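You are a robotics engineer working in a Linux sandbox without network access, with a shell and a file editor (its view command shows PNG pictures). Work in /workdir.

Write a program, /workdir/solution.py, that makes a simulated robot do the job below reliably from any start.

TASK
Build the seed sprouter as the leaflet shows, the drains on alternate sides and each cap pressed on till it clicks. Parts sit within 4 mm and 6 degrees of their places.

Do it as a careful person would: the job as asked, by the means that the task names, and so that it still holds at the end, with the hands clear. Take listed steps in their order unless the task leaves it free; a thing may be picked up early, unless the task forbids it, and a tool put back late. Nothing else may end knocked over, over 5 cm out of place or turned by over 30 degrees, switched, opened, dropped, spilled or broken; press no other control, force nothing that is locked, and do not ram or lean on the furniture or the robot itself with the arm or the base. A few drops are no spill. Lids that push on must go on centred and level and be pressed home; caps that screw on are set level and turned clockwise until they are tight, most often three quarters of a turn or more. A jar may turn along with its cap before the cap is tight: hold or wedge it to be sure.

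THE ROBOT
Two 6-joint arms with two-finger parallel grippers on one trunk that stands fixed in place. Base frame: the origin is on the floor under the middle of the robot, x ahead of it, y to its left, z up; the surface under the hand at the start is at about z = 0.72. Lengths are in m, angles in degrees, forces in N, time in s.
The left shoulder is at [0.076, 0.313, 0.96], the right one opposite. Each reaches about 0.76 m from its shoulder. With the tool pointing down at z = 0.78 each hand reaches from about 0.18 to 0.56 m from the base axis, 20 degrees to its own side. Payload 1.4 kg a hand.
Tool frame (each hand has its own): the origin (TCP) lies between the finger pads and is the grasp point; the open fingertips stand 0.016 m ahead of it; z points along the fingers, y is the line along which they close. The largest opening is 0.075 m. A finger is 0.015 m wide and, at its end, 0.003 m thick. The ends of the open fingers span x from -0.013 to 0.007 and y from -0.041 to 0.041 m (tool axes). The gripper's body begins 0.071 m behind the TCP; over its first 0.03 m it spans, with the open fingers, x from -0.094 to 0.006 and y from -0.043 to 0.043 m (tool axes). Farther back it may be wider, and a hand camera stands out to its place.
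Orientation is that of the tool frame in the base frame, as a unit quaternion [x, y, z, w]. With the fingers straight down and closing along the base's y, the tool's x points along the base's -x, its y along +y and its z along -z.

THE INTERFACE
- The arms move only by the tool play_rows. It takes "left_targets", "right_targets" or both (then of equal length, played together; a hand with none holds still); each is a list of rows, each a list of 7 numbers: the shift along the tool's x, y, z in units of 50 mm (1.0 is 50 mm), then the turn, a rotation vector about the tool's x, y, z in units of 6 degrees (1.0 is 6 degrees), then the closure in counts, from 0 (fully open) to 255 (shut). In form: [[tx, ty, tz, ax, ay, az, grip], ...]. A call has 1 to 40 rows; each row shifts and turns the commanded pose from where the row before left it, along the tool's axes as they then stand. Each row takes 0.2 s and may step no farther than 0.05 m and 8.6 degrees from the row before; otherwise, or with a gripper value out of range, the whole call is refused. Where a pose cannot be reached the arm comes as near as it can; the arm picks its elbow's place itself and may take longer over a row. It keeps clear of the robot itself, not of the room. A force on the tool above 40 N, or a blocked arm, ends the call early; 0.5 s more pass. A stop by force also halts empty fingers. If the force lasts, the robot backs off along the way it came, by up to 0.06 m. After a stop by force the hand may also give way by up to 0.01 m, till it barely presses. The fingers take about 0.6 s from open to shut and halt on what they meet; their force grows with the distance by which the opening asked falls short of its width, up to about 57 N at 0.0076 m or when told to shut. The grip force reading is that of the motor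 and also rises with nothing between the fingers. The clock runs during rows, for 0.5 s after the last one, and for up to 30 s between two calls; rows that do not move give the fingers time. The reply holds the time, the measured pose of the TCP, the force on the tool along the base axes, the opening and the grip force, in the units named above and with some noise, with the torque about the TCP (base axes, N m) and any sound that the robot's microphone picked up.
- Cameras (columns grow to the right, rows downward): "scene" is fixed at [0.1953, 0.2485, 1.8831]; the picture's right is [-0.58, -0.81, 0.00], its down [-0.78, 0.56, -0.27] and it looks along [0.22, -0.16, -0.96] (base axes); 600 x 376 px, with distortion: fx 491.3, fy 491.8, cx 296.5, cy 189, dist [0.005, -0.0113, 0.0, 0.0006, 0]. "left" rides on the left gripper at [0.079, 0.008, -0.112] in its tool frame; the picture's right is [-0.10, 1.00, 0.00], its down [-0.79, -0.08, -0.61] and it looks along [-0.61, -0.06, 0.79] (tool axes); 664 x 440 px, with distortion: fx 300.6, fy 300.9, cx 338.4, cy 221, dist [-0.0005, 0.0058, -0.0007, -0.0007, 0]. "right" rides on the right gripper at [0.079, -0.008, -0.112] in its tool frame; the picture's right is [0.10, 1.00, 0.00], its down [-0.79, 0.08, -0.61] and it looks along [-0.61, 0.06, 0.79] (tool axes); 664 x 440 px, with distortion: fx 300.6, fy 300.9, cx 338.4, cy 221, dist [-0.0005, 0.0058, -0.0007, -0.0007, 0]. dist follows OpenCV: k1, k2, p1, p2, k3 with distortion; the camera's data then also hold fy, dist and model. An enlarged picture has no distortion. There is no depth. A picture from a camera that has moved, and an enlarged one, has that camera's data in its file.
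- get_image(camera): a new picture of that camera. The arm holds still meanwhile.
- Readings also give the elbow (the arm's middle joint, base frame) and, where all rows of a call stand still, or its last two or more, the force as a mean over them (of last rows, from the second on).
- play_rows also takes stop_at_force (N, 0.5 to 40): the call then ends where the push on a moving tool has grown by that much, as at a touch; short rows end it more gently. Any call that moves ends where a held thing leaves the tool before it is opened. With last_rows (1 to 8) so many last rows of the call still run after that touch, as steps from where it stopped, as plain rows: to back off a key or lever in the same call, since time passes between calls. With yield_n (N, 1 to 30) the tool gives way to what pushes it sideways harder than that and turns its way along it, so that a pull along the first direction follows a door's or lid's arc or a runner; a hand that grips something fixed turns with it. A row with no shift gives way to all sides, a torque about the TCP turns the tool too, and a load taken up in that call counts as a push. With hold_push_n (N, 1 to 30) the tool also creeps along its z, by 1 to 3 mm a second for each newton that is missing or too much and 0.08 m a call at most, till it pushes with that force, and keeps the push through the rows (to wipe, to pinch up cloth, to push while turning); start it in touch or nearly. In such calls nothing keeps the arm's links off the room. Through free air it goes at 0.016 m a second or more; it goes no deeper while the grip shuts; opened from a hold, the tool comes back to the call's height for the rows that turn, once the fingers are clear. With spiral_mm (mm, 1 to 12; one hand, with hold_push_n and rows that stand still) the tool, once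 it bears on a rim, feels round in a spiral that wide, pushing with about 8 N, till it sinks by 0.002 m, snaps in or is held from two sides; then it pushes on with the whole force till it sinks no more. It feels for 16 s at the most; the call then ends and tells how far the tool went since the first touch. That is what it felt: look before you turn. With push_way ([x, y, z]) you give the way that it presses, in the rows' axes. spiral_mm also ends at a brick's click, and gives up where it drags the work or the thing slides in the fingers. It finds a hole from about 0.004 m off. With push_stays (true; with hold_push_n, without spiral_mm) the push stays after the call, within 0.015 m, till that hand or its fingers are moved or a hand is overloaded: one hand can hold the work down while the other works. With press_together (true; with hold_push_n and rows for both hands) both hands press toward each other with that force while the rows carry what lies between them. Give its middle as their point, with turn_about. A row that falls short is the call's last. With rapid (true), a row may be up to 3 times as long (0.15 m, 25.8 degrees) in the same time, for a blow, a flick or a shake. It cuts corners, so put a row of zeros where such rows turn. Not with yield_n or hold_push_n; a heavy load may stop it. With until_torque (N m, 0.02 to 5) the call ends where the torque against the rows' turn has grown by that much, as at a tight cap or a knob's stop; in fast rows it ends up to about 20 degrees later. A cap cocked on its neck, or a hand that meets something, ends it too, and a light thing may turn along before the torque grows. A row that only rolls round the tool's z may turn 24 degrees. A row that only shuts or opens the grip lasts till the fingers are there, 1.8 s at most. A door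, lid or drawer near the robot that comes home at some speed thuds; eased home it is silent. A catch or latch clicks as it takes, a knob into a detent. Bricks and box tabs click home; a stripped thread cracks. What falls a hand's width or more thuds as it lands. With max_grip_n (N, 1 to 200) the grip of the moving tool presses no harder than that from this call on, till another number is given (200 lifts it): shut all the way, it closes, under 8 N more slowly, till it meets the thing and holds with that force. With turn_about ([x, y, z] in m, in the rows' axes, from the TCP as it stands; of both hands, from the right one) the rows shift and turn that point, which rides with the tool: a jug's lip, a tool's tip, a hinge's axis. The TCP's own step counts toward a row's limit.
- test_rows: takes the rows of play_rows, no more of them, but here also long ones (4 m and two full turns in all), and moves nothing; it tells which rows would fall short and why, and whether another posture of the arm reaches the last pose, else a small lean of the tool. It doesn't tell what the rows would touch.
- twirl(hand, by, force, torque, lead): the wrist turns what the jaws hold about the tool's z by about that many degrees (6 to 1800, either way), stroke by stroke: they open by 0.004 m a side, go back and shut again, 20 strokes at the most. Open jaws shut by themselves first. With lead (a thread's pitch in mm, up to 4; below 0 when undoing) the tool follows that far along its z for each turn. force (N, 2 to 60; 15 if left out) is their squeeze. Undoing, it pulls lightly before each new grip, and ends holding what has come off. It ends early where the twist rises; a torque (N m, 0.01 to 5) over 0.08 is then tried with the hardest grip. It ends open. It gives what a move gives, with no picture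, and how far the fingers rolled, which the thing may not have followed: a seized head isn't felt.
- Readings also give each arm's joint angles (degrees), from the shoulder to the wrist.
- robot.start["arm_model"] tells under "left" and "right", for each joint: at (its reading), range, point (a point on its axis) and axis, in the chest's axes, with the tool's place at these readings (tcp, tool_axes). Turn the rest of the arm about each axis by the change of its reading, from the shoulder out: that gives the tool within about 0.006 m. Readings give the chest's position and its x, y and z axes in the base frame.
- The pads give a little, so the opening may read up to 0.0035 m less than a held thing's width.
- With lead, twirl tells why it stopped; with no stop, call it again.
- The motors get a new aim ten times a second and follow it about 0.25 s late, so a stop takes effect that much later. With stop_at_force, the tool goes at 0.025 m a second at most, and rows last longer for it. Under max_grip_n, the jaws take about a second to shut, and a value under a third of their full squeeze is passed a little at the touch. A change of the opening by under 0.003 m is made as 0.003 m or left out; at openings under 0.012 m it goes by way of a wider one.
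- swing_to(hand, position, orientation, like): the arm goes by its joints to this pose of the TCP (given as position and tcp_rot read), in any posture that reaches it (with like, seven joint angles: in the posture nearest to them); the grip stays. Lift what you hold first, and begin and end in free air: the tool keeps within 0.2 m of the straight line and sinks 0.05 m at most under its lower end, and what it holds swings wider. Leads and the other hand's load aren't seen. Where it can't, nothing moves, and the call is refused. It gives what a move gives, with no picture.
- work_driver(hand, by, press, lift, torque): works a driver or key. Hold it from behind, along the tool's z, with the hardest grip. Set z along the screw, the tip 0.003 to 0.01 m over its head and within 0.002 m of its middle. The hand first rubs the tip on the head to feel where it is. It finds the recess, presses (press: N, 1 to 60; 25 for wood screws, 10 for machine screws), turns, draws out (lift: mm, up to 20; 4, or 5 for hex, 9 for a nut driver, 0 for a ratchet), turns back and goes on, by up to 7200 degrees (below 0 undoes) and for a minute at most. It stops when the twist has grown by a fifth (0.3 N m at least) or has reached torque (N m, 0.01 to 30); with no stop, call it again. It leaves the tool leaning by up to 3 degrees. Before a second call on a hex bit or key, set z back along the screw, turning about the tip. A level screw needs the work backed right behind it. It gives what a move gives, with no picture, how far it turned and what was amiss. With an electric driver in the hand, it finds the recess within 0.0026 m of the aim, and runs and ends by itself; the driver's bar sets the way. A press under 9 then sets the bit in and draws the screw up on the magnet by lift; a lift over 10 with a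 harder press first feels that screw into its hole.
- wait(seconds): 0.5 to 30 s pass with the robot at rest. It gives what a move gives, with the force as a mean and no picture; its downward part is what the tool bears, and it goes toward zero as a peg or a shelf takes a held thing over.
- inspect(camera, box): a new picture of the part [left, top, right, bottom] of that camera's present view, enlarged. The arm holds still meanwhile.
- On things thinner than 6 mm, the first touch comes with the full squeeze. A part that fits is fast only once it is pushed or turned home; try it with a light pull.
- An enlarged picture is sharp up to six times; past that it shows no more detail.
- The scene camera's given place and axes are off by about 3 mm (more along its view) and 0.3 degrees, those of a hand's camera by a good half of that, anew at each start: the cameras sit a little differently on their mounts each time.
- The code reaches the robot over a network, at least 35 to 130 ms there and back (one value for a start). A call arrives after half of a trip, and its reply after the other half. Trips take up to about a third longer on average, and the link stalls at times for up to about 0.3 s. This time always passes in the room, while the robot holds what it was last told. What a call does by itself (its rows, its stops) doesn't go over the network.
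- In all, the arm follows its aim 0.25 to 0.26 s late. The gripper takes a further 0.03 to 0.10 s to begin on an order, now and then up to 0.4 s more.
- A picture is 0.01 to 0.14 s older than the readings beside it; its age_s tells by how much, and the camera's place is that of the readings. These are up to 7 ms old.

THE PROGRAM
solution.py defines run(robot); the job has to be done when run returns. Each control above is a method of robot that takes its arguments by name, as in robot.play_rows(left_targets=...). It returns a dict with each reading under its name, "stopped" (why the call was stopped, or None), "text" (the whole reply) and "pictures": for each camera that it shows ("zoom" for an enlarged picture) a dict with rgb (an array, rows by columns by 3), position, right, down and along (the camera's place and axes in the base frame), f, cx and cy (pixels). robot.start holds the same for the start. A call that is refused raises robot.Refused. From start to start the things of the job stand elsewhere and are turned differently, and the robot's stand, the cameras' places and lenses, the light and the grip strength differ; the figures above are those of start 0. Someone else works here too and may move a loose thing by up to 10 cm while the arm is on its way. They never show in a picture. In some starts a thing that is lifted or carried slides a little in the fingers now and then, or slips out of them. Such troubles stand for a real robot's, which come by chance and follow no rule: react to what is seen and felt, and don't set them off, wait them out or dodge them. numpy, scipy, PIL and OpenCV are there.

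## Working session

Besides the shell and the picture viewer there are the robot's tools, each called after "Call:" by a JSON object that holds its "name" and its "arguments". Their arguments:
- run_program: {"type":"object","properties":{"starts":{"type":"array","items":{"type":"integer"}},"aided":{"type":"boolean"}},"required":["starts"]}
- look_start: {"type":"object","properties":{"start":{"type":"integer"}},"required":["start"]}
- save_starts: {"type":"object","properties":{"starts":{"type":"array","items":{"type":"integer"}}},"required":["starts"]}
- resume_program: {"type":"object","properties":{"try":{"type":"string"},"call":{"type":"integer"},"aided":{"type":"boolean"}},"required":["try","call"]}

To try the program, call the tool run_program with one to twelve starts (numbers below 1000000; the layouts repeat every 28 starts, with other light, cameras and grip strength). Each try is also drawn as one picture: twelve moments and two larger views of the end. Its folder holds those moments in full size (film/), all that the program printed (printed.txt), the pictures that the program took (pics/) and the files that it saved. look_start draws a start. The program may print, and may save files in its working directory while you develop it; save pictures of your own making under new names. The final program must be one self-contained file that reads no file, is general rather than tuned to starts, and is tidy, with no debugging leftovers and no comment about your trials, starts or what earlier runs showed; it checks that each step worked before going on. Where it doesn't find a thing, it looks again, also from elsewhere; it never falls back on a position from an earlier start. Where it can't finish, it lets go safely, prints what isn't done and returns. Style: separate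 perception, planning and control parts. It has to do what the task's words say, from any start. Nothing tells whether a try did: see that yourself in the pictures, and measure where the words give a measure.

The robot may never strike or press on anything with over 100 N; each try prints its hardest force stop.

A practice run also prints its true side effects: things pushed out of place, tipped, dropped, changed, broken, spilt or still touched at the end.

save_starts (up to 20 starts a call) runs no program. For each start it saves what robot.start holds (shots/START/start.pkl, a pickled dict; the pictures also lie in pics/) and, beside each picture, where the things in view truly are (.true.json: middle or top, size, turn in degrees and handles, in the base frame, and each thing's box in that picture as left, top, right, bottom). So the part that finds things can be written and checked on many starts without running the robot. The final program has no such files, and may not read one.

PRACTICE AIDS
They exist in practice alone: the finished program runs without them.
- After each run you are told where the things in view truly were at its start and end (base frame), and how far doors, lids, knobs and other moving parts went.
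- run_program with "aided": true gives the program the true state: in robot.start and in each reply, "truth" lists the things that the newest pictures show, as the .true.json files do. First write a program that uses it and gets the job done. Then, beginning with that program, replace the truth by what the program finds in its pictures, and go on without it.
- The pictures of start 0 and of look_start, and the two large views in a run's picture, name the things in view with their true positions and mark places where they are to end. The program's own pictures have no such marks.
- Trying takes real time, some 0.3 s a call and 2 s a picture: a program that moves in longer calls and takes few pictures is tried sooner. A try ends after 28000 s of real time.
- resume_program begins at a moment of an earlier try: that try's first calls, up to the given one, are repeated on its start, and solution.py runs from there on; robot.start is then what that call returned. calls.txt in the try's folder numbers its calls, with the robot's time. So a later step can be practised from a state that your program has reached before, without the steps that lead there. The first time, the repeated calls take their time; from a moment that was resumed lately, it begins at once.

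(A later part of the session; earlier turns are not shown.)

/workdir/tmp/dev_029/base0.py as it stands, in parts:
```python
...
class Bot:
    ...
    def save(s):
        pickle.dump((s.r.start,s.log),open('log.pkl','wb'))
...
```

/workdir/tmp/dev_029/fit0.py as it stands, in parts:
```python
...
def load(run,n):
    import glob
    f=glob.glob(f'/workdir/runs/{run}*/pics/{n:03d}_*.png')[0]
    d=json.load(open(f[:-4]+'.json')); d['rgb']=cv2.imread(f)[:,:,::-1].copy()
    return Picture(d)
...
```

```bash
cd /workdir && cat dev/p7_job.py
```

```text
# Poses to look from: swing toward the arm's own side, distance from its axis, height and lean.
VIEWPOINTS = {"left": ((-42, 0.25, 1.0, 3), (-12, 0.23, 1.01, 0), (22, 0.22, 1.01, 0), (14, 0.40, 1.0, 15), (-12, 0.42, 1.0, 15),
                       (-35, 0.42, 1.0, 15)),
              "right": ((-40, 0.25, 1.0, 3), (-28, 0.42, 1.0, 15), (0, 0.42, 1.0, 15), (-5, 0.23, 1.01, 0))}
PARKED = (10, 0.23, 0.99, 10)
KIT = [DISH, SEED_TRAY, SEED_TRAY, SEED_TRAY, WATER_TRAY, LID, holder_shape(HOLDER_SLOTS), VENT_CAP] + [SIPHON_CAP] * 4


def viewpoint(hand, swing, distance, z, lean):
    heading = ARMS[hand].side * swing * DEG
    return tool_pose(np.r_[ARMS[hand].base[:2] + distance * rot_z(heading)[:2, 0], z], heading, lean * DEG)


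class Scout:
    """Moves the cameras about to find the kit's parts, and to find them again when they are gone."""

    def __init__(self, world, eyes, planner, motion):
        self.world, self.eyes, self.planner, self.motion = world, eyes, planner, motion
        self.missing, self.fallen = list(KIT), False
        self.last_loss = np.array([0.5, 0.0, TABLE])
        self.dice = np.random.default_rng(0)

    def park(self, hand):
        self.motion.travel(hand, viewpoint(hand, *PARKED))

    def scan(self, camera, wanted=None):
        for shape in self.eyes.scan(camera, wanted or self.missing, self.fallen):
            self.missing.remove(shape)
        self.fallen &= bool(self.missing)
        self.planner.mark_ground()

    def scan_from(self, hand, view):
        try:
            self.park(other_hand(hand))
            self.motion.grip(hand, 0.0)
            self.motion.travel(hand, viewpoint(hand, *view))
        except Mishap as mishap:
            print(mishap)
        self.scan(hand)

    def survey(self):
        """Looks over the whole table. The dish, as the scene camera sees it, gives the hands' cameras a first bearing."""
        for hand in HANDS:
            self.motion.grip(hand, 0.0)
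            self.park(hand)
        if DISH in self.missing:
            self.scan("scene", [DISH])
        for hand in HANDS:
            for view in VIEWPOINTS[hand]:
                self.scan_from(hand, view)
        self.park("right")
        for part in self.world.parts:
            if part.shape in (DISH, *TRAYS):
                self.eyes.look("scene", part)

    def search(self):
        """Looks for what is missing: from where the cameras are, from the viewpoints, and from near them."""
        def remoteness(choice):
            camera = self.world.lens[choice[0]].moved(viewpoint(choice[0], *choice[1]) @ self.world.mount(choice[0]))
            return length(camera.project(self.last_loss) - camera.centre) + 1000 * length(camera.eye - self.last_loss)

        for camera in HANDS + ("scene",):
            if self.missing:
                self.scan(camera)
        choices = sorted(((hand, view) for hand in HANDS for view in VIEWPOINTS[hand] if not self.world.held(hand)), key=remoteness)
        for stray in (0, 1):
            for hand, view in choices:
                if self.missing:
                    self.scan_from(hand, view + stray * self.dice.uniform(-1, 1, 4) * (14, 0.04, 0.0, 6))
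            if self.missing:
                self.fallen = True
                self.scan("scene")

    def forget(self, part):
        """Counts the part as missing. Unless it stood on the table and can't topple, it may now lie any way round."""
        self.last_loss = (self.world.frame(part)[:3, 3] + part.picked_at) / 2 if part.hand else part.frame[:3, 3]
        self.fallen |= bool(part.hand) or part.shape in CAPS or self.last_loss[2] > TABLE + 3 * MM or tilt_of(part.frame) > 2 * DEG
        self.world.parts.remove(part)
        self.missing.append(kind_of(part.shape))

    def find_stack(self, camera, top):
        """Looks for the stack, which is not where it was."""
        if not any(self.eyes.follow(eye, top) for eye in (camera, "scene", other_hand(camera))) and not top.built:
            self.forget(top)

    def check_around(self, hand, place, without):
        """Makes sure that the loose parts near a place, where the hand is about to go down, are still where they were."""
        for part in self.world.loose():
            if part is not without and length((part.frame[:3, 3] - place)[:2]) < 0.17 + part.shape.size[1] / 2:
                looks = []
                for camera in (hand, "scene", other_hand(hand)):
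                    if True not in looks and self.eyes.in_view(camera, part):
                        looks.append(self.eyes.look(camera, part, nudge(part), self.eyes.SURE))
                if False in looks and True not in looks:
                    self.forget(part)
                    raise Mishap(f"the {part.shape.name} has been moved")


class Handler:
    """Takes, drags, sets down and fits single parts, and checks each move in pictures."""

    def __init__(self, world, eyes, planner, motion, scout):
        self.world, self.eyes, self.planner, self.motion, self.scout = world, eyes, planner, motion, scout
        self.wary = True

    def approach(self, part, hand, grasp, heights):
        """Comes down to the grasp by these heights, measuring the part at each."""
        def above(height):
            return shifted(self.world.frame(part) @ grasp, height * UP)

        self.motion.travel(hand, above(heights[0]))
        for height in heights:
            within, first = 1.5 * MM + 0.07 * height, height == heights[0]
            if height < 20 * MM and self.world.vagueness(hand, part) > 4 * MM:
                self.give_up(part, f"the {part.shape.name} cannot be made out")
            for _ in range(3):
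                self.motion.settle(hand, above(height), within)
                there = self.eyes.look(hand, part, nudge(part), self.eyes.SURE if first else 0.5)
                if there is False:
                    self.give_up(part, f"the {part.shape.name} is not where it was")
                if size_of(step_between(self.world.tool(hand), above(height))) < within:
                    break
            if first and self.wary:
                self.scout.check_around(hand, above(0.0)[:3, 3], there and part)

    def give_up(self, part, reason):
        """Stops reaching for a part, which then has to be found anew unless the other hand has it."""
        if not part.hand:
            self.scout.forget(part)
        raise Mishap(reason)

    def touch_down(self, part, hand, grasp, beyond):
        """Comes down to a grasp, and aims so far beyond it that the fingertips bear lightly on something."""
        self.approach(part, hand, grasp, (PICK_HEIGHTS[-1], 25 * MM, 6 * MM))
        self.motion.inch(hand, ((part.frame @ grasp - self.world.tool(hand))[2, 3] - beyond) * UP)

    def take(self, source, carry):
        """Takes the part that the source offers, from where it stands or from the other hand, and gives it."""
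        world, motion, hand, grasps = self.world, self.motion, carry.hand, grasps_of(source.shape)
        part, giver = source.part, source.part.hand
        if not giver:
            self.scout.park(other_hand(hand))
        motion.grip(hand, grasps.approach)
        if source.shape is FLAT_DIVIDER:
            self.touch_down(part, hand, carry.grasp, 6.5 * MM)
        else:
            self.approach(part, hand, source.offset @ carry.grasp, PICK_HEIGHTS[::-1])
        motion.grip(hand, 0.0)
        if not self.holds(hand, source.shape):
            motion.grip(hand, grasps.approach)
            self.give_up(part, f"the fingers missed the {source.shape.name}")
        if source.rest:
            part.shape, part = source.rest, world.add(source.shape, part.frame @ source.offset, spread(MM, DEG))
        else:
            part.shape, part.frame = source.shape, part.frame @ source.offset
        world.pinch(part, hand, carry.grasp)
        if source.shape is FLAT_DIVIDER:
            world.loosen(part, slide(part))
        if giver:
            motion.grip(giver, grasps_of(FLAT_DIVIDER).approach)
            motion.back_off(giver, 50 * MM)
        motion.lift(hand, PICK_HEIGHTS[-1])
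        self.see_held(hand, part)
        return part

    def pass_over(self, part, seat):
        """Turns a divider that was picked up flat onto its edge, and takes it with the other hand. Tells whether there was a way."""
        meeting = self.planner.meeting(part, seat)
        if meeting:
            tool, source, carry = meeting
            self.scout.park(carry.hand)
            self.motion.travel(part.hand, tool)
            self.see_held(part.hand, part)
            self.take(source, carry)
        return bool(meeting)

    def drag(self, part, carry):
        """Draws the part over the table with the tips of the shut fingers."""
        motion, hand = self.motion, carry.hand
        self.scout.park(other_hand(hand))
        motion.grip(hand, 0.0)
        self.touch_down(part, hand, carry.grasp, 3.5 * MM)
        start = self.world.read[hand]
        motion.push(hand, [start], 3.0)
        motion.push(hand, [shifted(start, share * (carry.seat.frame - part.frame)[:3, 3]) for share in np.linspace(0, 1.1, 6)], 3.0)
        motion.lift(hand, PICK_HEIGHTS[-1])
        self.scout.forget(part)

    def holds(self, hand, shape):
        opening = self.world.opening[hand]
        return opening > 0.8 * MM and abs(opening - grasps_of(shape).width) < 3.6 * MM

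    def see_held(self, camera, part):
        """Measures a held part, which may have slid a little or far. Tells what a look tells."""
        self.feel_held(part)
        seen = self.eyes.look(camera, part, slide(part))
        return self.eyes.look(camera, part, slide(part, 2.5)) if seen is False else seen

    def feel_held(self, part):
        if not self.holds(part.hand, part.shape):
            raise Mishap(f"the {part.shape.name} slipped out")

    def miss(self, part, seat, height=0.0):
        """The step from this height over the seat to where the part is."""
        step = step_between(shifted(seat.frame, height * UP), self.world.frame(part))
        step[5] *= bool(part.shape.period)
        return step

    def proud(self, part, seat):
        """How far the highest corner of the part stands over where it should be."""
        return (apply(self.world.frame(part), part.shape.corners) - apply(seat.frame, part.shape.corners))[:, 2].max()

    def sits(self, part, seat):
        """Whether a part sits on the seat. A divider gets more leeway, since it may lean and its ends are hidden."""
        miss = axes_of(seat.frame).T @ self.miss(part, seat) * ((0.6, 0.2, 1, 1, 0.5, 1) if part.shape is DIVIDER else 1)
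        return length(miss[:2]) < 2.8 * MM and abs(self.proud(part, seat)) < 4 * MM and length(miss[3:]) < 4.5 * DEG

    def bring(self, part, seat, height, within):
        self.motion.settle(part.hand, shifted(seat.frame, height * UP) @ inverse(part.frame), within)

    def lower(self, part, seat):
        """Lowers the part till something bears it. A cap goes in short steps, so that it presses little if it catches."""
        stride, give = (2.5 * MM, 2.8 * MM) if part.shape in CAPS else (5 * MM, 4 * MM)
        for _ in range(14):
            left = self.miss(part, seat)[2]
            if left < -5 * MM or self.motion.lag(part.hand) > (1.2 * MM if left < 2 * MM else give):
                break
            self.motion.inch(part.hand, -min(stride, max(left + 0.5 * MM, 2 * MM)) * UP)

    def plumb(self, hand, base, watcher):
        """By the cap that the hand holds, draws the layers within their play till the top one is over the dish."""
        dish, creep = self.world.dish(), on_table(DISH, 1.5 * MM, 0.5 * DEG)
        for _ in range(6):
            self.world.loosen(base, creep)
            if not self.eyes.look(watcher, base, nudge(base)):
                return
            self.world.loosen(dish, creep, [part for part in self.world.parts if part.built and part is not base])
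            self.eyes.look(watcher, dish)
            offset = (dish.frame - base.frame)[:3, 3] * (1, 1, 0)
            if length(offset) < 1.2 * MM:
                return
            self.motion.inch(hand, offset * min(1.0, 3 * MM / length(offset)))

    def watch(self, part, base, watcher):
        """Measures the held part against its base, and makes sure that both are as expected."""
        self.feel_held(part)
        seen = there = None
        if part.shape not in (LID, *TRAYS) or watcher not in HANDS:
            there = self.eyes.look(part.hand, base, nudge(base))
        if part.shape not in CAPS:
            seen, there = self.eyes.compare(watcher, part, base)
        if there is False:
            self.check_base(base, watcher)
        if not seen and self.see_held(watcher, part) is False and watcher in HANDS and not self.see_held(part.hand, part):
            self.world.loosen(part, slide(part))
            raise Mishap(f"the {part.shape.name} is not seen in the fingers as expected")

    def check_base(self, base, watcher):
        if self.eyes.look(watcher, base, nudge(base)) is False and watcher in HANDS:
            self.scout.find_stack(watcher, base)
            raise Mishap(f"the {base.shape.name} is not where it was")

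    def press(self, hand):
        """Presses straight down, harder and harder, till a click is heard or the push is as hard as a cap can need."""
        line = self.world.read[hand]
        for force in np.arange(6.0, 35.0, 3.5):
            line = shifted(line, (self.world.read[hand] - line)[2, 3] * UP)
            if not self.motion.clicked and self.world.force[hand][2] < 31:
                self.motion.push(hand, [line], force)
        self.motion.push(hand, [line], 0.0)

    def let_go(self, part, seat):
        hand = part.hand
        self.world.hand_over(part, None)
        self.motion.grip(hand, grasps_of(part.shape).release)
        self.world.loosen(part, spread(MM, DEG))
        self.motion.lift(hand, seat.heights[-1])

    def carry_over(self, part, seat):
        """Carries the held part to where its way down to the seat begins."""
        self.scout.park(other_hand(part.hand))
        self.motion.travel(part.hand, shifted(seat.frame, seat.entry * UP) @ inverse(part.frame))
        self.see_held(part.hand, part)

    def set_down(self, part, seat):
        hand = part.hand
        self.carry_over(part, seat)
        if self.wary:
            self.scout.check_around(hand, seat.frame[:3, 3], part)
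        self.bring(part, seat, seat.gates[0], 1.5 * MM)
        self.lower(part, seat)
        self.let_go(part, seat)
        self.world.reset(part, levelled(part.frame, TABLE), nudge(part))
        if toppled(seat.frame) or self.eyes.look(hand, part) is False:
            self.scout.forget(part)

    def post_watcher(self, part, seat):
        """Sets the free hand where its camera sees the seat. Gives the camera that is to watch."""
        watcher = other_hand(part.hand)
        lookout = self.planner.lookout(watcher, part, seat)
        if lookout is None:
            self.scout.park(watcher)
            return "scene"
        self.motion.grip(watcher, 0.0)
        self.motion.travel(watcher, lookout)
        return watcher

    def align(self, part, seat, watcher, stops):
        """Leads the part down by these stops (height and leeway), measuring it against the base at each."""
        for height, within in stops:
            for grace in (0, 0, 0.3, 0.6, 1, 1, 1):
                self.bring(part, seat, height, 0.7 * within)
                self.watch(part, seat.base, watcher)
                if size_of(self.miss(part, seat, height), part.shape.size[1] / 2) < within + grace * MM:
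                    break
            else:
                raise Mishap(f"the {part.shape.name} does not line up")

    def insert(self, part, seat, watcher):
        """Lowers the part into its seat. Where it catches, it is lifted and lined up anew, a little farther aside each time."""
        stops = [(seat.entry, 5 * MM), (seat.gates[0] + 10 * MM, 2 * MM)]
        for count in 4 * self.planner.setbacks + np.arange(4):
            aside = pose(None, rot_z(137.5 * DEG * count)[:, 0] * math.sqrt(count % 16) * 0.45 * MM * (part.shape in CAPS and not stops))
            self.align(part, seat.moved(aside), watcher, stops + [(gate, 0.7 * MM) for gate in seat.gates])
            self.motion.clicked, stops = False, []
            self.lower(part, seat)
            if part.shape in CAPS:
                self.see_held(watcher, part)
            else:
                self.watch(part, seat.base, watcher)
            if self.proud(part, seat) < 4 * MM or self.motion.clicked:
                return
            self.motion.lift(part.hand, seat.gates[0])
            self.world.loosen(part, slide(part, 0.4))
            self.world.loosen(seat.base, on_table(seat.base.shape, 1.5 * MM, DEG))
            self.check_base(seat.base, watcher)
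        raise Mishap(f"the {part.shape.name} does not go in")

    def install(self, part, seat):
        """Fits the held part onto its seat, and checks that it sits there."""
        hand, base = part.hand, seat.base
        self.carry_over(part, seat)
        watcher = self.post_watcher(part, seat)
        self.check_base(base, watcher)
        self.insert(part, seat, watcher)
        if part.shape in CAPS:
            self.press(hand)
        fast = part.shape in CAPS and self.motion.clicked
        if fast and watcher in HANDS:
            self.plumb(hand, base, watcher)
        self.let_go(part, seat)
        self.eyes.look(watcher, base, nudge(base))
        if fast:
            self.world.reset(part, seat.frame, spread(0.5 * MM, 0.5 * DEG))
        else:
            self.check_seating(part, seat, (watcher, hand))

    def check_seating(self, part, seat, cameras):
        """Measures a part that was let go, and makes sure that it sits right. One good look at a divider will do."""
        for slack in (spread(2 * MM, 2 * DEG), spread(7 * MM, 7 * DEG)):
            seen = False
            for camera in cameras:
                if not (seen and part.shape is DIVIDER and self.sits(part, seat)):
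                    seen |= bool(self.eyes.look(camera, part, slack))
            if seen:
                break
        else:
            self.scout.forget(part)
            raise Mishap(f"the {part.shape.name} is not on its seat")
        if part.shape in CAPS:
            raise Mishap(f"the {part.shape.name} has not clicked")
        if not self.sits(part, seat):
            raise Mishap(f"the {part.shape.name} does not sit right")


# The leaflet's steps: the part, and for a tray the side of its drain (degrees from straight ahead).
LEAFLET = [(SEED_TRAY, -90), (DIVIDER, None), (SIPHON_CAP, None), (SEED_TRAY, 90), (DIVIDER, None), (SIPHON_CAP, None),
           (SEED_TRAY, -90), (DIVIDER, None), (SIPHON_CAP, None), (WATER_TRAY, 90), (SIPHON_CAP, None),
           (LID, None), (VENT_CAP, None)]


class Job:
    """Works through the leaflet, with several attempts at each step."""

    ATTEMPTS, DRAGS = 14, 7
    PATIENCE = 2700.0

    def __init__(self, robot):
        self.world = World(robot.start)
        self.eyes, self.planner = Eyes(robot, self.world), Planner(self.world)
        self.motion = Motion(robot, self.world, self.planner)
        self.scout = Scout(self.world, self.eyes, self.planner, self.motion)
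        self.handler = Handler(self.world, self.eyes, self.planner, self.motion, self.scout)
        self.stack, self.drags, self.shunted = [], 0, []

    def load(self):
        return next((part for part in self.world.parts if part.hand), None)

    def top(self):
        """The part that the next one goes on."""
        if not self.stack and not self.world.loose(DISH):
            raise Mishap("the dish is not found")
        return (self.stack or self.world.loose(DISH))[-1]

    def clear_way(self, part):
        """Brings the part nearer, or turns it up, if it is out of reach or would be once the sprouter has grown."""
        later = [(TOWER, levelled(self.top().frame, TABLE))]
        if part.shape in (DISH, DIVIDER, *HOLDERS) or self.planner.within_reach(part.shape, part.frame, later):
            return
        if carry := self.planner.rescue(part, later):
            self.handler.set_down(self.handler.take(Source(part), carry), carry.seat)
        elif part.shape in DRAG_STANCES and self.drags < self.DRAGS and (carry := self.planner.drag(part, later)):
            self.drags += 1
            self.handler.drag(part, carry)
        if carry or self.make_room(part.frame[:3, 3], 0.14):
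            self.scout.search()

    def make_room(self, place, radius):
        """Moves the nearest loose tray or lid away from a place where it may bar or hide a part. Tells whether it did."""
        later = [(TOWER, levelled(self.top().frame, TABLE))]
        distances = {part: length((part.frame[:3, 3] - place)[:2]) for part in self.world.loose() if part.shape in (LID, *TRAYS)}
        for part in sorted(distances, key=distances.get):
            if 0 < distances[part] < radius and self.shunted.count(part.shape) < 2:
                self.shunted.append(part.shape)
                if carry := self.planner.rescue(part, later, [(part.shape, part.frame), (SIPHON_CAP, upright(*place[:2], TABLE))]):
                    self.handler.set_down(self.handler.take(Source(part), carry), carry.seat)
                    return True
        return False

    def attempt(self, shape, side):
        """Brings a step of the leaflet nearer to its end. Tells whether it is done."""
        self.scout.search()
        if not self.load():
            if self.scout.fallen and self.make_room(self.scout.last_loss, 0.2):
                self.scout.search()
            for part in self.world.loose():
                if part in self.world.parts and (self.planner.setbacks < 4 or kind_of(part.shape) is shape):
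                    self.clear_way(part)
        part, goal = self.load(), seat_on(self.top(), shape, side)
        for loose, turn in itertools.product(self.world.loose(shape), grasps_of(shape).turns):
            if shape not in CAPS and self.handler.sits(loose, goal.moved(turn)):
                return self.tick_off(loose)
        if part:
            seat = None if self.planner.setbacks % 4 == 3 and part.shape is not DIVIDER else goal
        else:
            source, carry = self.planner.fetch(shape, goal)
            if not carry:
                for part in self.world.loose(shape):
                    self.make_room(part.frame[:3, 3], 0.18)
                raise Mishap(f"no {shape.name} is within reach")
            part, seat = self.handler.take(source, carry), carry.seat
        if seat and part.shape is FLAT_DIVIDER and shape is DIVIDER and self.handler.pass_over(part, goal):
            seat = goal
        seat = seat and part.shape is shape and self.planner.placing(part, [seat])
        if seat and seat.base:
            self.handler.install(part, seat)
            return self.tick_off(part)
        self.put_away(part, seat)
        return False

    def tick_off(self, part):
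        """Counts a part as built in."""
        self.top().built = part.built = True
        self.stack += [part] * (part.shape in (LID, *TRAYS))
        return True

    def put_away(self, part, seat=None):
        """Sets the held part down on the table."""
        seat = seat or self.planner.resting(part)
        if not seat:
            raise Mishap(f"there is no free place for the {part.shape.name}")
        self.handler.set_down(part, seat)

    def recover(self):
        """Notes what has left the fingers, and gets the hands clear."""
        for hand in HANDS:
            part = self.world.held(hand)
            if part and not self.handler.holds(hand, part.shape):
                self.scout.forget(part)
            if self.planner.clearance(hand) < 15 * MM:
                self.motion.lift(hand, 55 * MM)

    def persist(self, action, attempts, until=np.inf):
        """Repeats an action, recovering from mishaps, till it tells that it is done or the time is up. Tells whether it did."""
        troubled, setbacks = False, 0
        for _ in range(attempts):
            if self.world.time > until:
                break
            self.handler.wary = setbacks < attempts // 2
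            self.planner.reconsider(setbacks)
            try:
                if troubled:
                    self.recover()
                troubled = False
                if action():
                    return True
            except Mishap as mishap:
                print(mishap)
                troubled, setbacks = True, setbacks + 1
        return False

    def finish(self):
        """Sets down what is still held, and takes both hands away."""
        if self.load():
            self.put_away(self.load())
        for hand in HANDS:
            self.scout.park(hand)
        return True

    def run(self):
        self.persist(lambda: self.scout.survey() or True, 2)
        for index, (shape, side) in enumerate(LEAFLET):
            if not self.persist(lambda: self.attempt(shape, side), self.ATTEMPTS, self.PATIENCE):
                print("Not done:", ", ".join(shape.name for shape, _ in LEAFLET[index:]))
                break
        else:
            print("The sprouter is built.")
        self.persist(lambda: self.recover() or self.finish(), 3)


def run(robot):
    Job(robot).run()
```

```bash
cd /workdir && cat dev/p6_motion.py && cat dev/layouts.py dev/lib.py dev/h3.py && cat tr.sh ov.sh
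```

```text
# ======================================================================================
# Control
# ======================================================================================


class Mishap(Exception):
    """Something went wrong that another attempt may mend."""


def size_of(miss, radius=0.07):
    """How far a step moves a thing of this radius, with its height counting half."""
    return max(length(miss[:2]), abs(miss[2]) / 2, radius * length(miss[3:]))


class Motion:
    """Moves one arm at a time. In free air a hand is taken to be at its aim; in touch the aim is kept."""

    ROW_SHIFT, ROW_TURN, ROWS = 46 * MM, 8.2 * DEG, 40
    HOP = 8 * MM
    TOUCH = 5.5

    def __init__(self, robot, world, planner):
        self.robot, self.world, self.planner = robot, world, planner
        self.closure = {hand: 0 for hand in HANDS}
        self.aims = {}
        self.clicked = False

    def play(self, hand, steps):
        """Plays steps (shift and turn in the tool's axes), and listens."""
        rows = [[float(v) for v in np.r_[step[:3] / (50 * MM), step[3:] / (6 * DEG)]] + [self.closure[hand]] for step in steps]
        try:
            reply = self.robot.play_rows(**{hand + "_targets": rows})
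        except self.robot.Refused as refusal:
            raise Mishap(f"a move of the {hand} arm was refused: {refusal}") from refusal
        self.world.note(reply)
        heard = [line for line in reply["text"].splitlines() if line.startswith("heard")]
        self.clicked |= any(word in line for line in heard for word in ("snap", "click"))
        if reply["stopped"]:
            self.aims.pop(hand, None)
            raise Mishap(f"the {hand} arm was stopped: {reply['stopped']}")
        if "would meet the other arm" in reply["text"]:
            raise Mishap("the arms are in each other's way")

    def aim(self, hand):
        return self.aims.get(hand, self.world.read[hand])

    def lag(self, hand):
        """How far the tool stays over its aim, because something bears it."""
        return (self.world.read[hand] - self.aim(hand))[2, 3]

    def walk(self, hand, aims, in_touch=False):
        """Leads the aim through these poses, a row for each."""
        frames = [self.aim(hand)] + list(aims)
        steps = [step_between(pose(), inverse(a) @ b) for a, b in zip(frames, frames[1:])]
        self.aims.pop(hand, None)
        for first in range(0, len(steps), self.ROWS):
            self.play(hand, steps[first:first + self.ROWS])
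        if in_touch:
            self.aims[hand] = frames[-1]

    def eased(self, frames, pace):
        """Poses, one for a row, that pass along these frames, easing in and out."""
        steps = [step_between(a, b) for a, b in zip(frames, frames[1:])]
        effort = np.r_[0, np.cumsum([max(length(s[:3]) / self.ROW_SHIFT, length(s[3:]) / self.ROW_TURN, 1e-6) for s in steps])]
        shares = np.linspace(0, 1, 3 + int(1.5 * effort[-1] / pace))[1:]
        marks = np.interp(effort[-1] * (shares - np.sin(2 * math.pi * shares) / (4 * math.pi)), effort, np.arange(len(frames)))
        indices = np.minimum(marks.astype(int), len(steps) - 1)
        return [nudged(frames[index], (mark - index) * steps[index]) for index, mark in zip(indices, marks)]

    def settle(self, hand, tool, within, tries=2):
        """Brings the tool to this pose, always from above, so that the joints' friction acts the same way."""
        goal = self.world.reading_for(hand, tool)
        for _ in range(tries):
            read = self.world.read[hand]
            if size_of(step_between(read, goal)) < within:
                break
            over = shifted(goal, self.HOP * UP)
            pause = [over] if over[2, 3] > read[2, 3] else []
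            self.walk(hand, self.eased([self.aim(hand), over], 0.35) + pause + self.eased([over, goal], 0.2))
            if self.world.force[hand][2] > self.TOUCH and (self.world.read[hand] - goal)[2, 3] > 2 * MM:
                self.lift(hand, 2 * self.HOP)
                raise Mishap(f"the {hand} hand has met something on its way down")

    def lift(self, hand, height):
        read = self.world.read[hand]
        self.walk(hand, self.eased([self.aim(hand), read, shifted(read, height * UP)], 0.35))

    def back_off(self, hand, distance):
        read = self.world.read[hand]
        self.walk(hand, self.eased([self.aim(hand), read @ pose(None, -distance * UP)], 0.35))

    def inch(self, hand, shift):
        """Moves the aim by a small shift, in touch or nearly."""
        self.walk(hand, [shifted(self.aim(hand), share * shift) for share in (0.5, 1.0)], in_touch=True)

    def push(self, hand, readings, force):
        """Passes along these readings with a push straight down, by aiming each soft joint as far beyond as it gives."""
        aims = [ARMS[hand].straining(reading, -force * UP) for reading in readings]
        self.walk(hand, self.eased([self.aim(hand), *aims], 0.3), in_touch=True)

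    def travel(self, hand, tool):
        """Brings the tool through free air to this pose."""
        if size_of(step_between(self.world.tool(hand), tool), 0.15) > 8 * MM:
            route = self.planner.route(hand, tool)
            if route is None:
                raise Mishap(f"no free way for the {hand} arm")
            self.walk(hand, self.eased([self.aim(hand), *route], 1.0))

    def grip(self, hand, opening):
        closure = int(round(255 * (1 - opening / WIDEST)))
        if closure != self.closure[hand]:
            self.closure[hand] = closure
            self.play(hand, np.zeros((2, 6)))
def true_world(s):
    st=pickle.load(open(f'/workdir/shots/{s}/start.pkl','rb')); w=World(st); th={}
    for f in glob.glob(f'/workdir/shots/{s}/pics/*.true.json'):
        for t in json.load(open(f))['things']: th[t['name'],tuple(t['centre'])]=t
    for t in th.values():
        if t['name'] in SHAPES and t['name']!='white tray divider': w.add(SHAPES[t['name']],truth_pose(t),spread(MM,DEG))
    if not w.loose(DISH): w.add(DISH,upright(.472,.1,TABLE,-90*DEG),spread(MM,DEG))
    return w
import glob as _g
for _f in sorted(_g.glob(__import__('os').environ.get('SRC','/workdir/dev')+'/p[0-9]*_*.py'))+['/workdir/dev/dbg.py','/workdir/dev/fits.py']:
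    exec(compile(open(_f).read(),_f,'exec'))
from lib import *
import zlib
run=sys.argv[1]
plays,start=pickle.loads(zlib.decompress(open(f'/workdir/runs/{run}/plays.bin','rb').read()))
prev=start
for n,k,r in plays:
    if n in map(int,sys.argv[2:]):
        h='left' if 'left_targets' in k else 'right'
        T=pose(Rotation.from_quat(prev[h+'_tcp_rot']).as_matrix(),prev[h+'_position'])
        for row in k[h+'_targets']:
            T=T@pose(rot(np.array(row[3:6])*6*DEG),np.array(row[:3])*0.05)
            pts=apply(T,gripper_cloud(0.017)[0]); q=ARMS[h].solve(T); i=np.argmax(pts[:,0])
            print(n,np.round(T[:3,3],3),'lean %.0f'%(math.acos(-T[2,2])/DEG),'xmax',np.round(pts[i],3),np.round(q/DEG))
    prev=r
#!/bin/bash
# tr.sh run [from to]: trace; without a range only the headlines
f=/workdir/runs/$1/trace.txt
if [ -z "$2" ]; then grep -E "TAKE|DRAG|PLUMB|DONE|MISHAP|PRESSED|lowered|END|jaws|Error|TEXT|lookout none|SURVEY|Trace" $f | cut -c1-170
else awk -v a=$2 -v b=$3 '$1>=a && $1<=b' $f | sed 's/  */ /g' | cut -c1-190; fi
#!/bin/bash
# overview of a run's trace after the survey
awk '/SURVEY/{f=1} f' runs/$1/trace.txt | grep -E '^ *[0-9]+ +[0-9.]+ [A-Z]' | grep -v SURVEY | awk -v a=${2:-0} -v b=${3:-99999} '$1>=a && $1<=b' | cut -c1-150
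```

```bash
cd /workdir && ls runs/030_start92 runs/030_start92/film | head -40; ./tr.sh 030_start92 | head -30; cat dev/show.py; python3 - <<'E'
import json,glob
for s in range(14):
    th={}
    for f in glob.glob(f'/workdir/shots/{s}/pics/*.true.json'):
        for t in json.load(open(f))['things']: th[t['name'],tuple(t['centre'])]=t
    print(s,[(t['name'],t['centre'],t.get('size'),t.get('yaw',t.get('turn'))) for t in th.values() if 'leaf' in t['name'] or 'dish' in t['name'] or 'crock' in t['name']])
E
```

```text
runs/030_start92:
calls.txt
film
film.png
fits.bin
pics
plays.bin
printed.txt
solution.py
trace.txt

runs/030_start92/film:
00_0s.png
01_32s.png
02_77s.png
03_111s.png
04_162s.png
05_228s.png
06_354s.png
07_488s.png
08_604s.png
09_708s.png
10_830s.png
11_956s.png
  62   44.7 SURVEY missing [] errors [array([-0.5,  0.5, -0.1, -2.2, -1.5,  3.9]), array([ 0.5,  0.7, -0. ,  0.2,  1.6,  2.9])]
  62   44.7 TAKE siphon cap (758,288,-0.0 y-0.0 t0.0) left lean 55 cost 11.4 RELAY
  76   64.1 MISHAP the divider holder has been moved
 121  106.0   lowered [2.1 -2.4 -3.4|-0.4 -0.7 -0.0] lag 1.5
 124  109.2 TAKE seed tray (407,331,0.0 y-86.8 t0.0) left lean 0 cost 1.5 
 167  159.3   lowered [0.3 0.7 -0.3|0.1 0.3 0.1] lag 2.0
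 173  162.5 DONE seed tray rel [-0.0 0.3 0.3|0.1 0.1 -0.0] at (421,-0,39.3 y-90.1 t0.1)
 173  162.5 TAKE divider (304,-294,8.0 y64.4 t0.0) right lean 10 cost 1.2 
 179  171.6 MISHAP the water tray has been moved
 185  171.6 TAKE divider (287,-330,8.0 y64.3 t0.1) right lean 0 cost 2.4 
 240  233.6    TEXT right hand out of reach, approached as far as the arm can: row 2 (row 2: joint 4 at its end (1 is at the shoulder); short by 0.008 m and 0.0 degrees)
 243  235.1    TEXT right hand out of reach, approached as far as the arm can: row 2 (row 2: joint 4 at its end (1 is at the shoulder); short by 0.004 m and 1.0 degrees)
 244  236.1    TEXT right hand out of reach, approached as far as the arm can: row 2 (row 2: joint 4 at its end (1 is at the shoulder); short by 0.005 m and 1.0 degrees)
 247  237.4    TEXT right hand out of reach, approached as far as the arm can: row 2 (row 2: joint 4 at its end (1 is at the shoulder); short by 0.004 m and 1.0 degrees)
 250  239.2 MISHAP the divider does not line up
 251  240.9    TEXT right hand out of reach, approached as far as the arm can: row 4 (row 4: joint 4 at its end (1 is at the shoulder); short by 0.014 m and 0.0 degrees)
 261  256.9   lowered [-0.2 -0.5 -0.2|-0.4 -0.2 0.4] lag 2.3
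 264  260.2 TAKE divider (300,-141,-0.0 y-134.3 t0.0) left lean 20 cost 2.1 
 312  318.2   lowered [-0.7 -0.1 -1.6|-0.1 0.1 0.1] lag 2.6
 318  321.8 DONE divider rel [-0.3 1.1 -0.3|3.4 0.1 0.1] at (420,1,49.7 y-90.0 t3.5)
 318  321.8 TAKE siphon cap (281,-2,0.0 y-75.4 t0.0) right lean 0 cost 1.6 
 366  376.1   lowered [-0.4 1.0 0.8|-0.3 0.4 -0.0] lag 1.6
 371  380.1    TEXT heard: snap
 372  381.2   PRESSED clicked True
 374  381.2   PLUMB [-0.4  0.7] base  dish 
 377  384.7 DONE siphon cap rel [0.0 0.0 0.0|0.0 0.0 0.0] at (421,-32,49.9 y-89.9 t0.1)
 377  384.7 TAKE seed tray (431,176,0.0 y-174.6 t0.0) left lean 10 cost 1.4 
 417  440.0   lowered [1.3 0.6 -0.2|-0.1 -0.0 0.1] lag 2.5
 423  443.2 DONE seed tray rel [0.8 0.0 0.3|-0.0 0.0 0.1] at (422,0,74.3 y90.2 t0.1)
 423  443.2 TAKE divider (305,-293,7.9 y64.4 t0.2) right lean 10 cost 1.2 
from lib import *
# show.py run scale cols n n n..
R=records(sys.argv[1]); ims=[]
for n in sys.argv[4:]:
    k=int(n.split(':')[1]) if ':' in n else 0
    r=[r for r in R if r.n==int(n.split(':')[0])][k]; p=picture_of(r)
    ims.append(label(overlay(p,[(r.shape,r.frame)],float(sys.argv[2]),r.others),'%s %s'%(n,r.cam)))
montage(ims,'/workdir/tmp/a.png',int(sys.argv[3]))
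0 [('white drip dish', [0.422, 0.05, 0.743], [0.13, 0.13, 0.046], -90.0)]
1 [('white drip dish', [0.422, 0.05, 0.743], [0.13, 0.13, 0.046], -90.0)]
2 [('white drip dish', [0.422, 0.0, 0.743], [0.13, 0.13, 0.046], -90.0)]
3 [('white drip dish', [0.472, 0.1, 0.743], [0.13, 0.13, 0.046], -90.0)]
4 [('white drip dish', [0.422, -0.05, 0.743], [0.13, 0.13, 0.046], -90.0)]
5 [('white drip dish', [0.472, 0.1, 0.743], [0.13, 0.13, 0.046], -90.0)]
6 [('white drip dish', [0.422, 0.0, 0.743], [0.13, 0.13, 0.046], -90.0)]
7 []
8 [('white drip dish', [0.422, 0.0, 0.743], [0.13, 0.13, 0.046], -90.0)]
9 [('white drip dish', [0.422, -0.05, 0.743], [0.13, 0.13, 0.046], -90.0)]
10 [('white drip dish', [0.422, -0.05, 0.743], [0.13, 0.13, 0.046], -90.0)]
11 [('white drip dish', [0.422, 0.05, 0.743], [0.13, 0.13, 0.046], -90.0)]
12 [('white drip dish', [0.472, 0.1, 0.743], [0.13, 0.13, 0.046], -90.0)]
13 [('white drip dish', [0.522, 0.05, 0.743], [0.13, 0.13, 0.046], -90.0)]
```

View /workdir/start0/pics/000_scene.png

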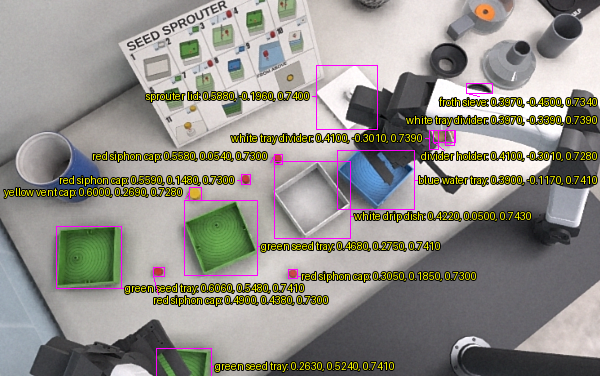

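```bash
cd /workdir && python3 - <<'E'
from PIL import Image
import glob
fs=sorted(glob.glob('runs/030_start92/film/*.png'))[:4]
ims=[Image.open(f).convert('RGB') for f in fs]
print(ims[0].size)
w,h=ims[0].size
M=Image.new('RGB',(2*w,2*h))
for i,im in enumerate(ims): M.paste(im,((i%2)*w,(i//2)*h))
M.save('tmp/a.png')
E
./tr.sh 030_start92 60 80 | grep -v "loosen\| fit " | head -60; sed -n 60,80p runs/030_start92/calls.txt | cut -c1-200
```

```text
(640, 400)
 62 44.7 SURVEY missing [] errors [array([-0.5, 0.5, -0.1, -2.2, -1.5, 3.9]), array([ 0.5, 0.7, -0. , 0.2, 1.6, 2.9])]
 62 44.7 TAKE siphon cap (758,288,-0.0 y-0.0 t0.0) left lean 55 cost 11.4 RELAY
 63 47.4 play l 2 d=0.0 g139 (285.8 339.5 269.8) F [-0.1, -0.7, -0.5] o=34.0 
 64 51.6 play l 18 d=467.9 g139 (747.1 289.4 83.2) F [-8.5, 0.5, 1.1] o=34.0 
 66 53.7 play l 7 d=37.8 g139 (751.9 290.7 44.9) F [3.1, 1.0, 0.5] o=34.0 
 67 53.7 vague siphon cap 0.9
 68 55.7 play l 7 d=29.7 g139 (749.9 291.4 17.4) F [-2.3, -0.4, 1.3] o=34.0 
 70 57.0 play l 2 d=0.0 g255 (750.1 291.6 17.4) F [-6.4, -0.4, 1.9] o=17.5 
 71 59.2 play l 8 d=70.0 g255 (750.0 290.7 84.4) F [9.6, 0.3, -2.0] o=17.5 
 72 59.2 held off plan [1.7 -0.0 1.8|0.0 0.4 -0.1]
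 72 59.2 SET DOWN siphon cap (380,-140,0.0 y-30.0 t0.0)
 73 64.1 play l 21 d=587.4 g255 (374.3 -126.9 87.2) F [2.1, -2.9, -2.8] o=17.5 
 76 64.1 FORGET divider holder (326,-280,-0.0 y68.4 t0.0)
 76 64.1 MISHAP the divider holder has been moved
60 45.0 s inspect
61 45.1 s inspect
62 45.2 s inspect
63 47.4 s play_rows
64 51.6 s play_rows
65 51.6 s inspect
66 53.7 s play_rows
67 53.7 s inspect
68 55.7 s play_rows
69 55.8 s inspect
70 57.0 s play_rows
71 59.2 s play_rows
72 59.2 s inspect
73 64.1 s play_rows
74 64.2 s inspect
75 64.3 s inspect
76 64.4 s inspect
77 64.7 s get_image
78 65.3 s inspect
79 65.5 s get_image
80 66.2 s inspect
```

View /workdir/tmp/a.png

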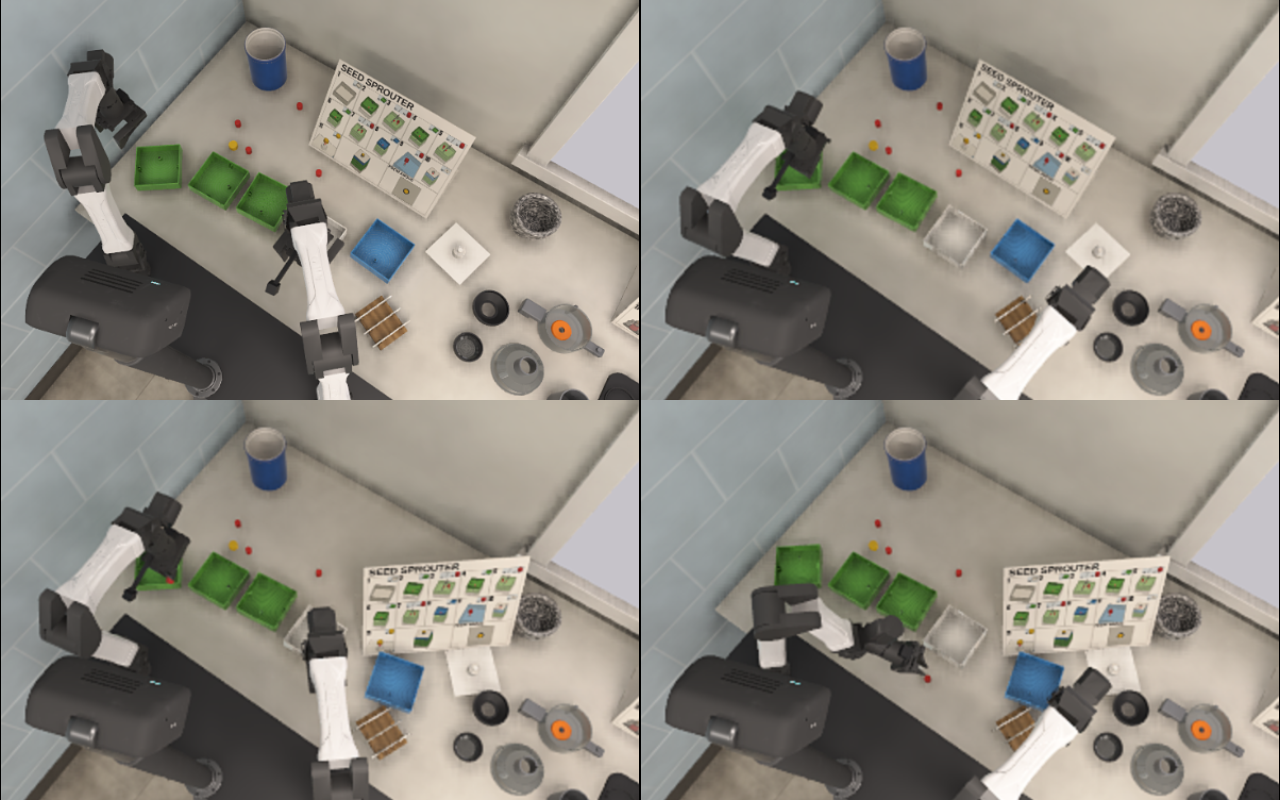

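```bash
cd /workdir && python3 - <<'E'
import json,glob,collections
names=collections.defaultdict(list)
for s in range(14):
    th={}
    for f in glob.glob(f'/workdir/shots/{s}/pics/*.true.json'):
        for t in json.load(open(f))['things']: th[t['name'],tuple(t['centre'])]=t
    for t in th.values(): names[t['name']].append((s,t['centre'],t.get('size')))
for n,v in names.items(): print(n,len(v),v[:3] if len(v)<14 else '')
E
cat runs/030_start92/printed.txt | tail -30 | cut -c1-250; ls runs/030_start92/pics | head -30; ls runs | wc -l; du -sh runs
```

```text
green seed tray 42 
white tray divider 42 
blue water tray 14 
sprouter lid 14 
red siphon cap 56 
yellow vent cap 14 
white drip dish 13 [(0, [0.422, 0.05, 0.743], [0.13, 0.13, 0.046]), (1, [0.422, 0.05, 0.743], [0.13, 0.13, 0.046]), (2, [0.422, 0.0, 0.743], [0.13, 0.13, 0.046])]
divider holder 12 [(0, [0.41, -0.301, 0.728], [0.116, 0.09, 0.017]), (1, [0.324, -0.293, 0.728], [0.116, 0.09, 0.017]), (2, [0.507, -0.311, 0.728], [0.116, 0.09, 0.017])]
froth sieve 8 [(0, [0.397, -0.45, 0.734], [0.075, 0.075, 0.029]), (3, [0.447, -0.4, 0.734], [0.075, 0.075, 0.029]), (4, [0.397, -0.55, 0.734], [0.075, 0.075, 0.029])]
juicer lid 1 [(7, [0.472, -0.532, 0.768], [0.129, 0.129, 0.096])]
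grey pulp cup 1 [(7, [0.452, -0.665, 0.767], [0.075, 0.075, 0.095])]
the divider holder has been moved
the water tray has been moved
the divider does not line up
the lid has been moved
The sprouter is built.
000_left.json
000_left.png
000_right.json
000_right.png
000_scene.json
000_scene.png
006_scene.json
006_scene.png
007_zoom.json
007_zoom.png
008_zoom.json
008_zoom.png
010_left.json
010_left.png
011_zoom.json
011_zoom.png
012_zoom.json
012_zoom.png
014_zoom.json
014_zoom.png
015_zoom.json
015_zoom.png
016_zoom.json
016_zoom.png
017_zoom.json
017_zoom.png
019_zoom.json
019_zoom.png
020_zoom.json
020_zoom.png
143
18G	runs
```

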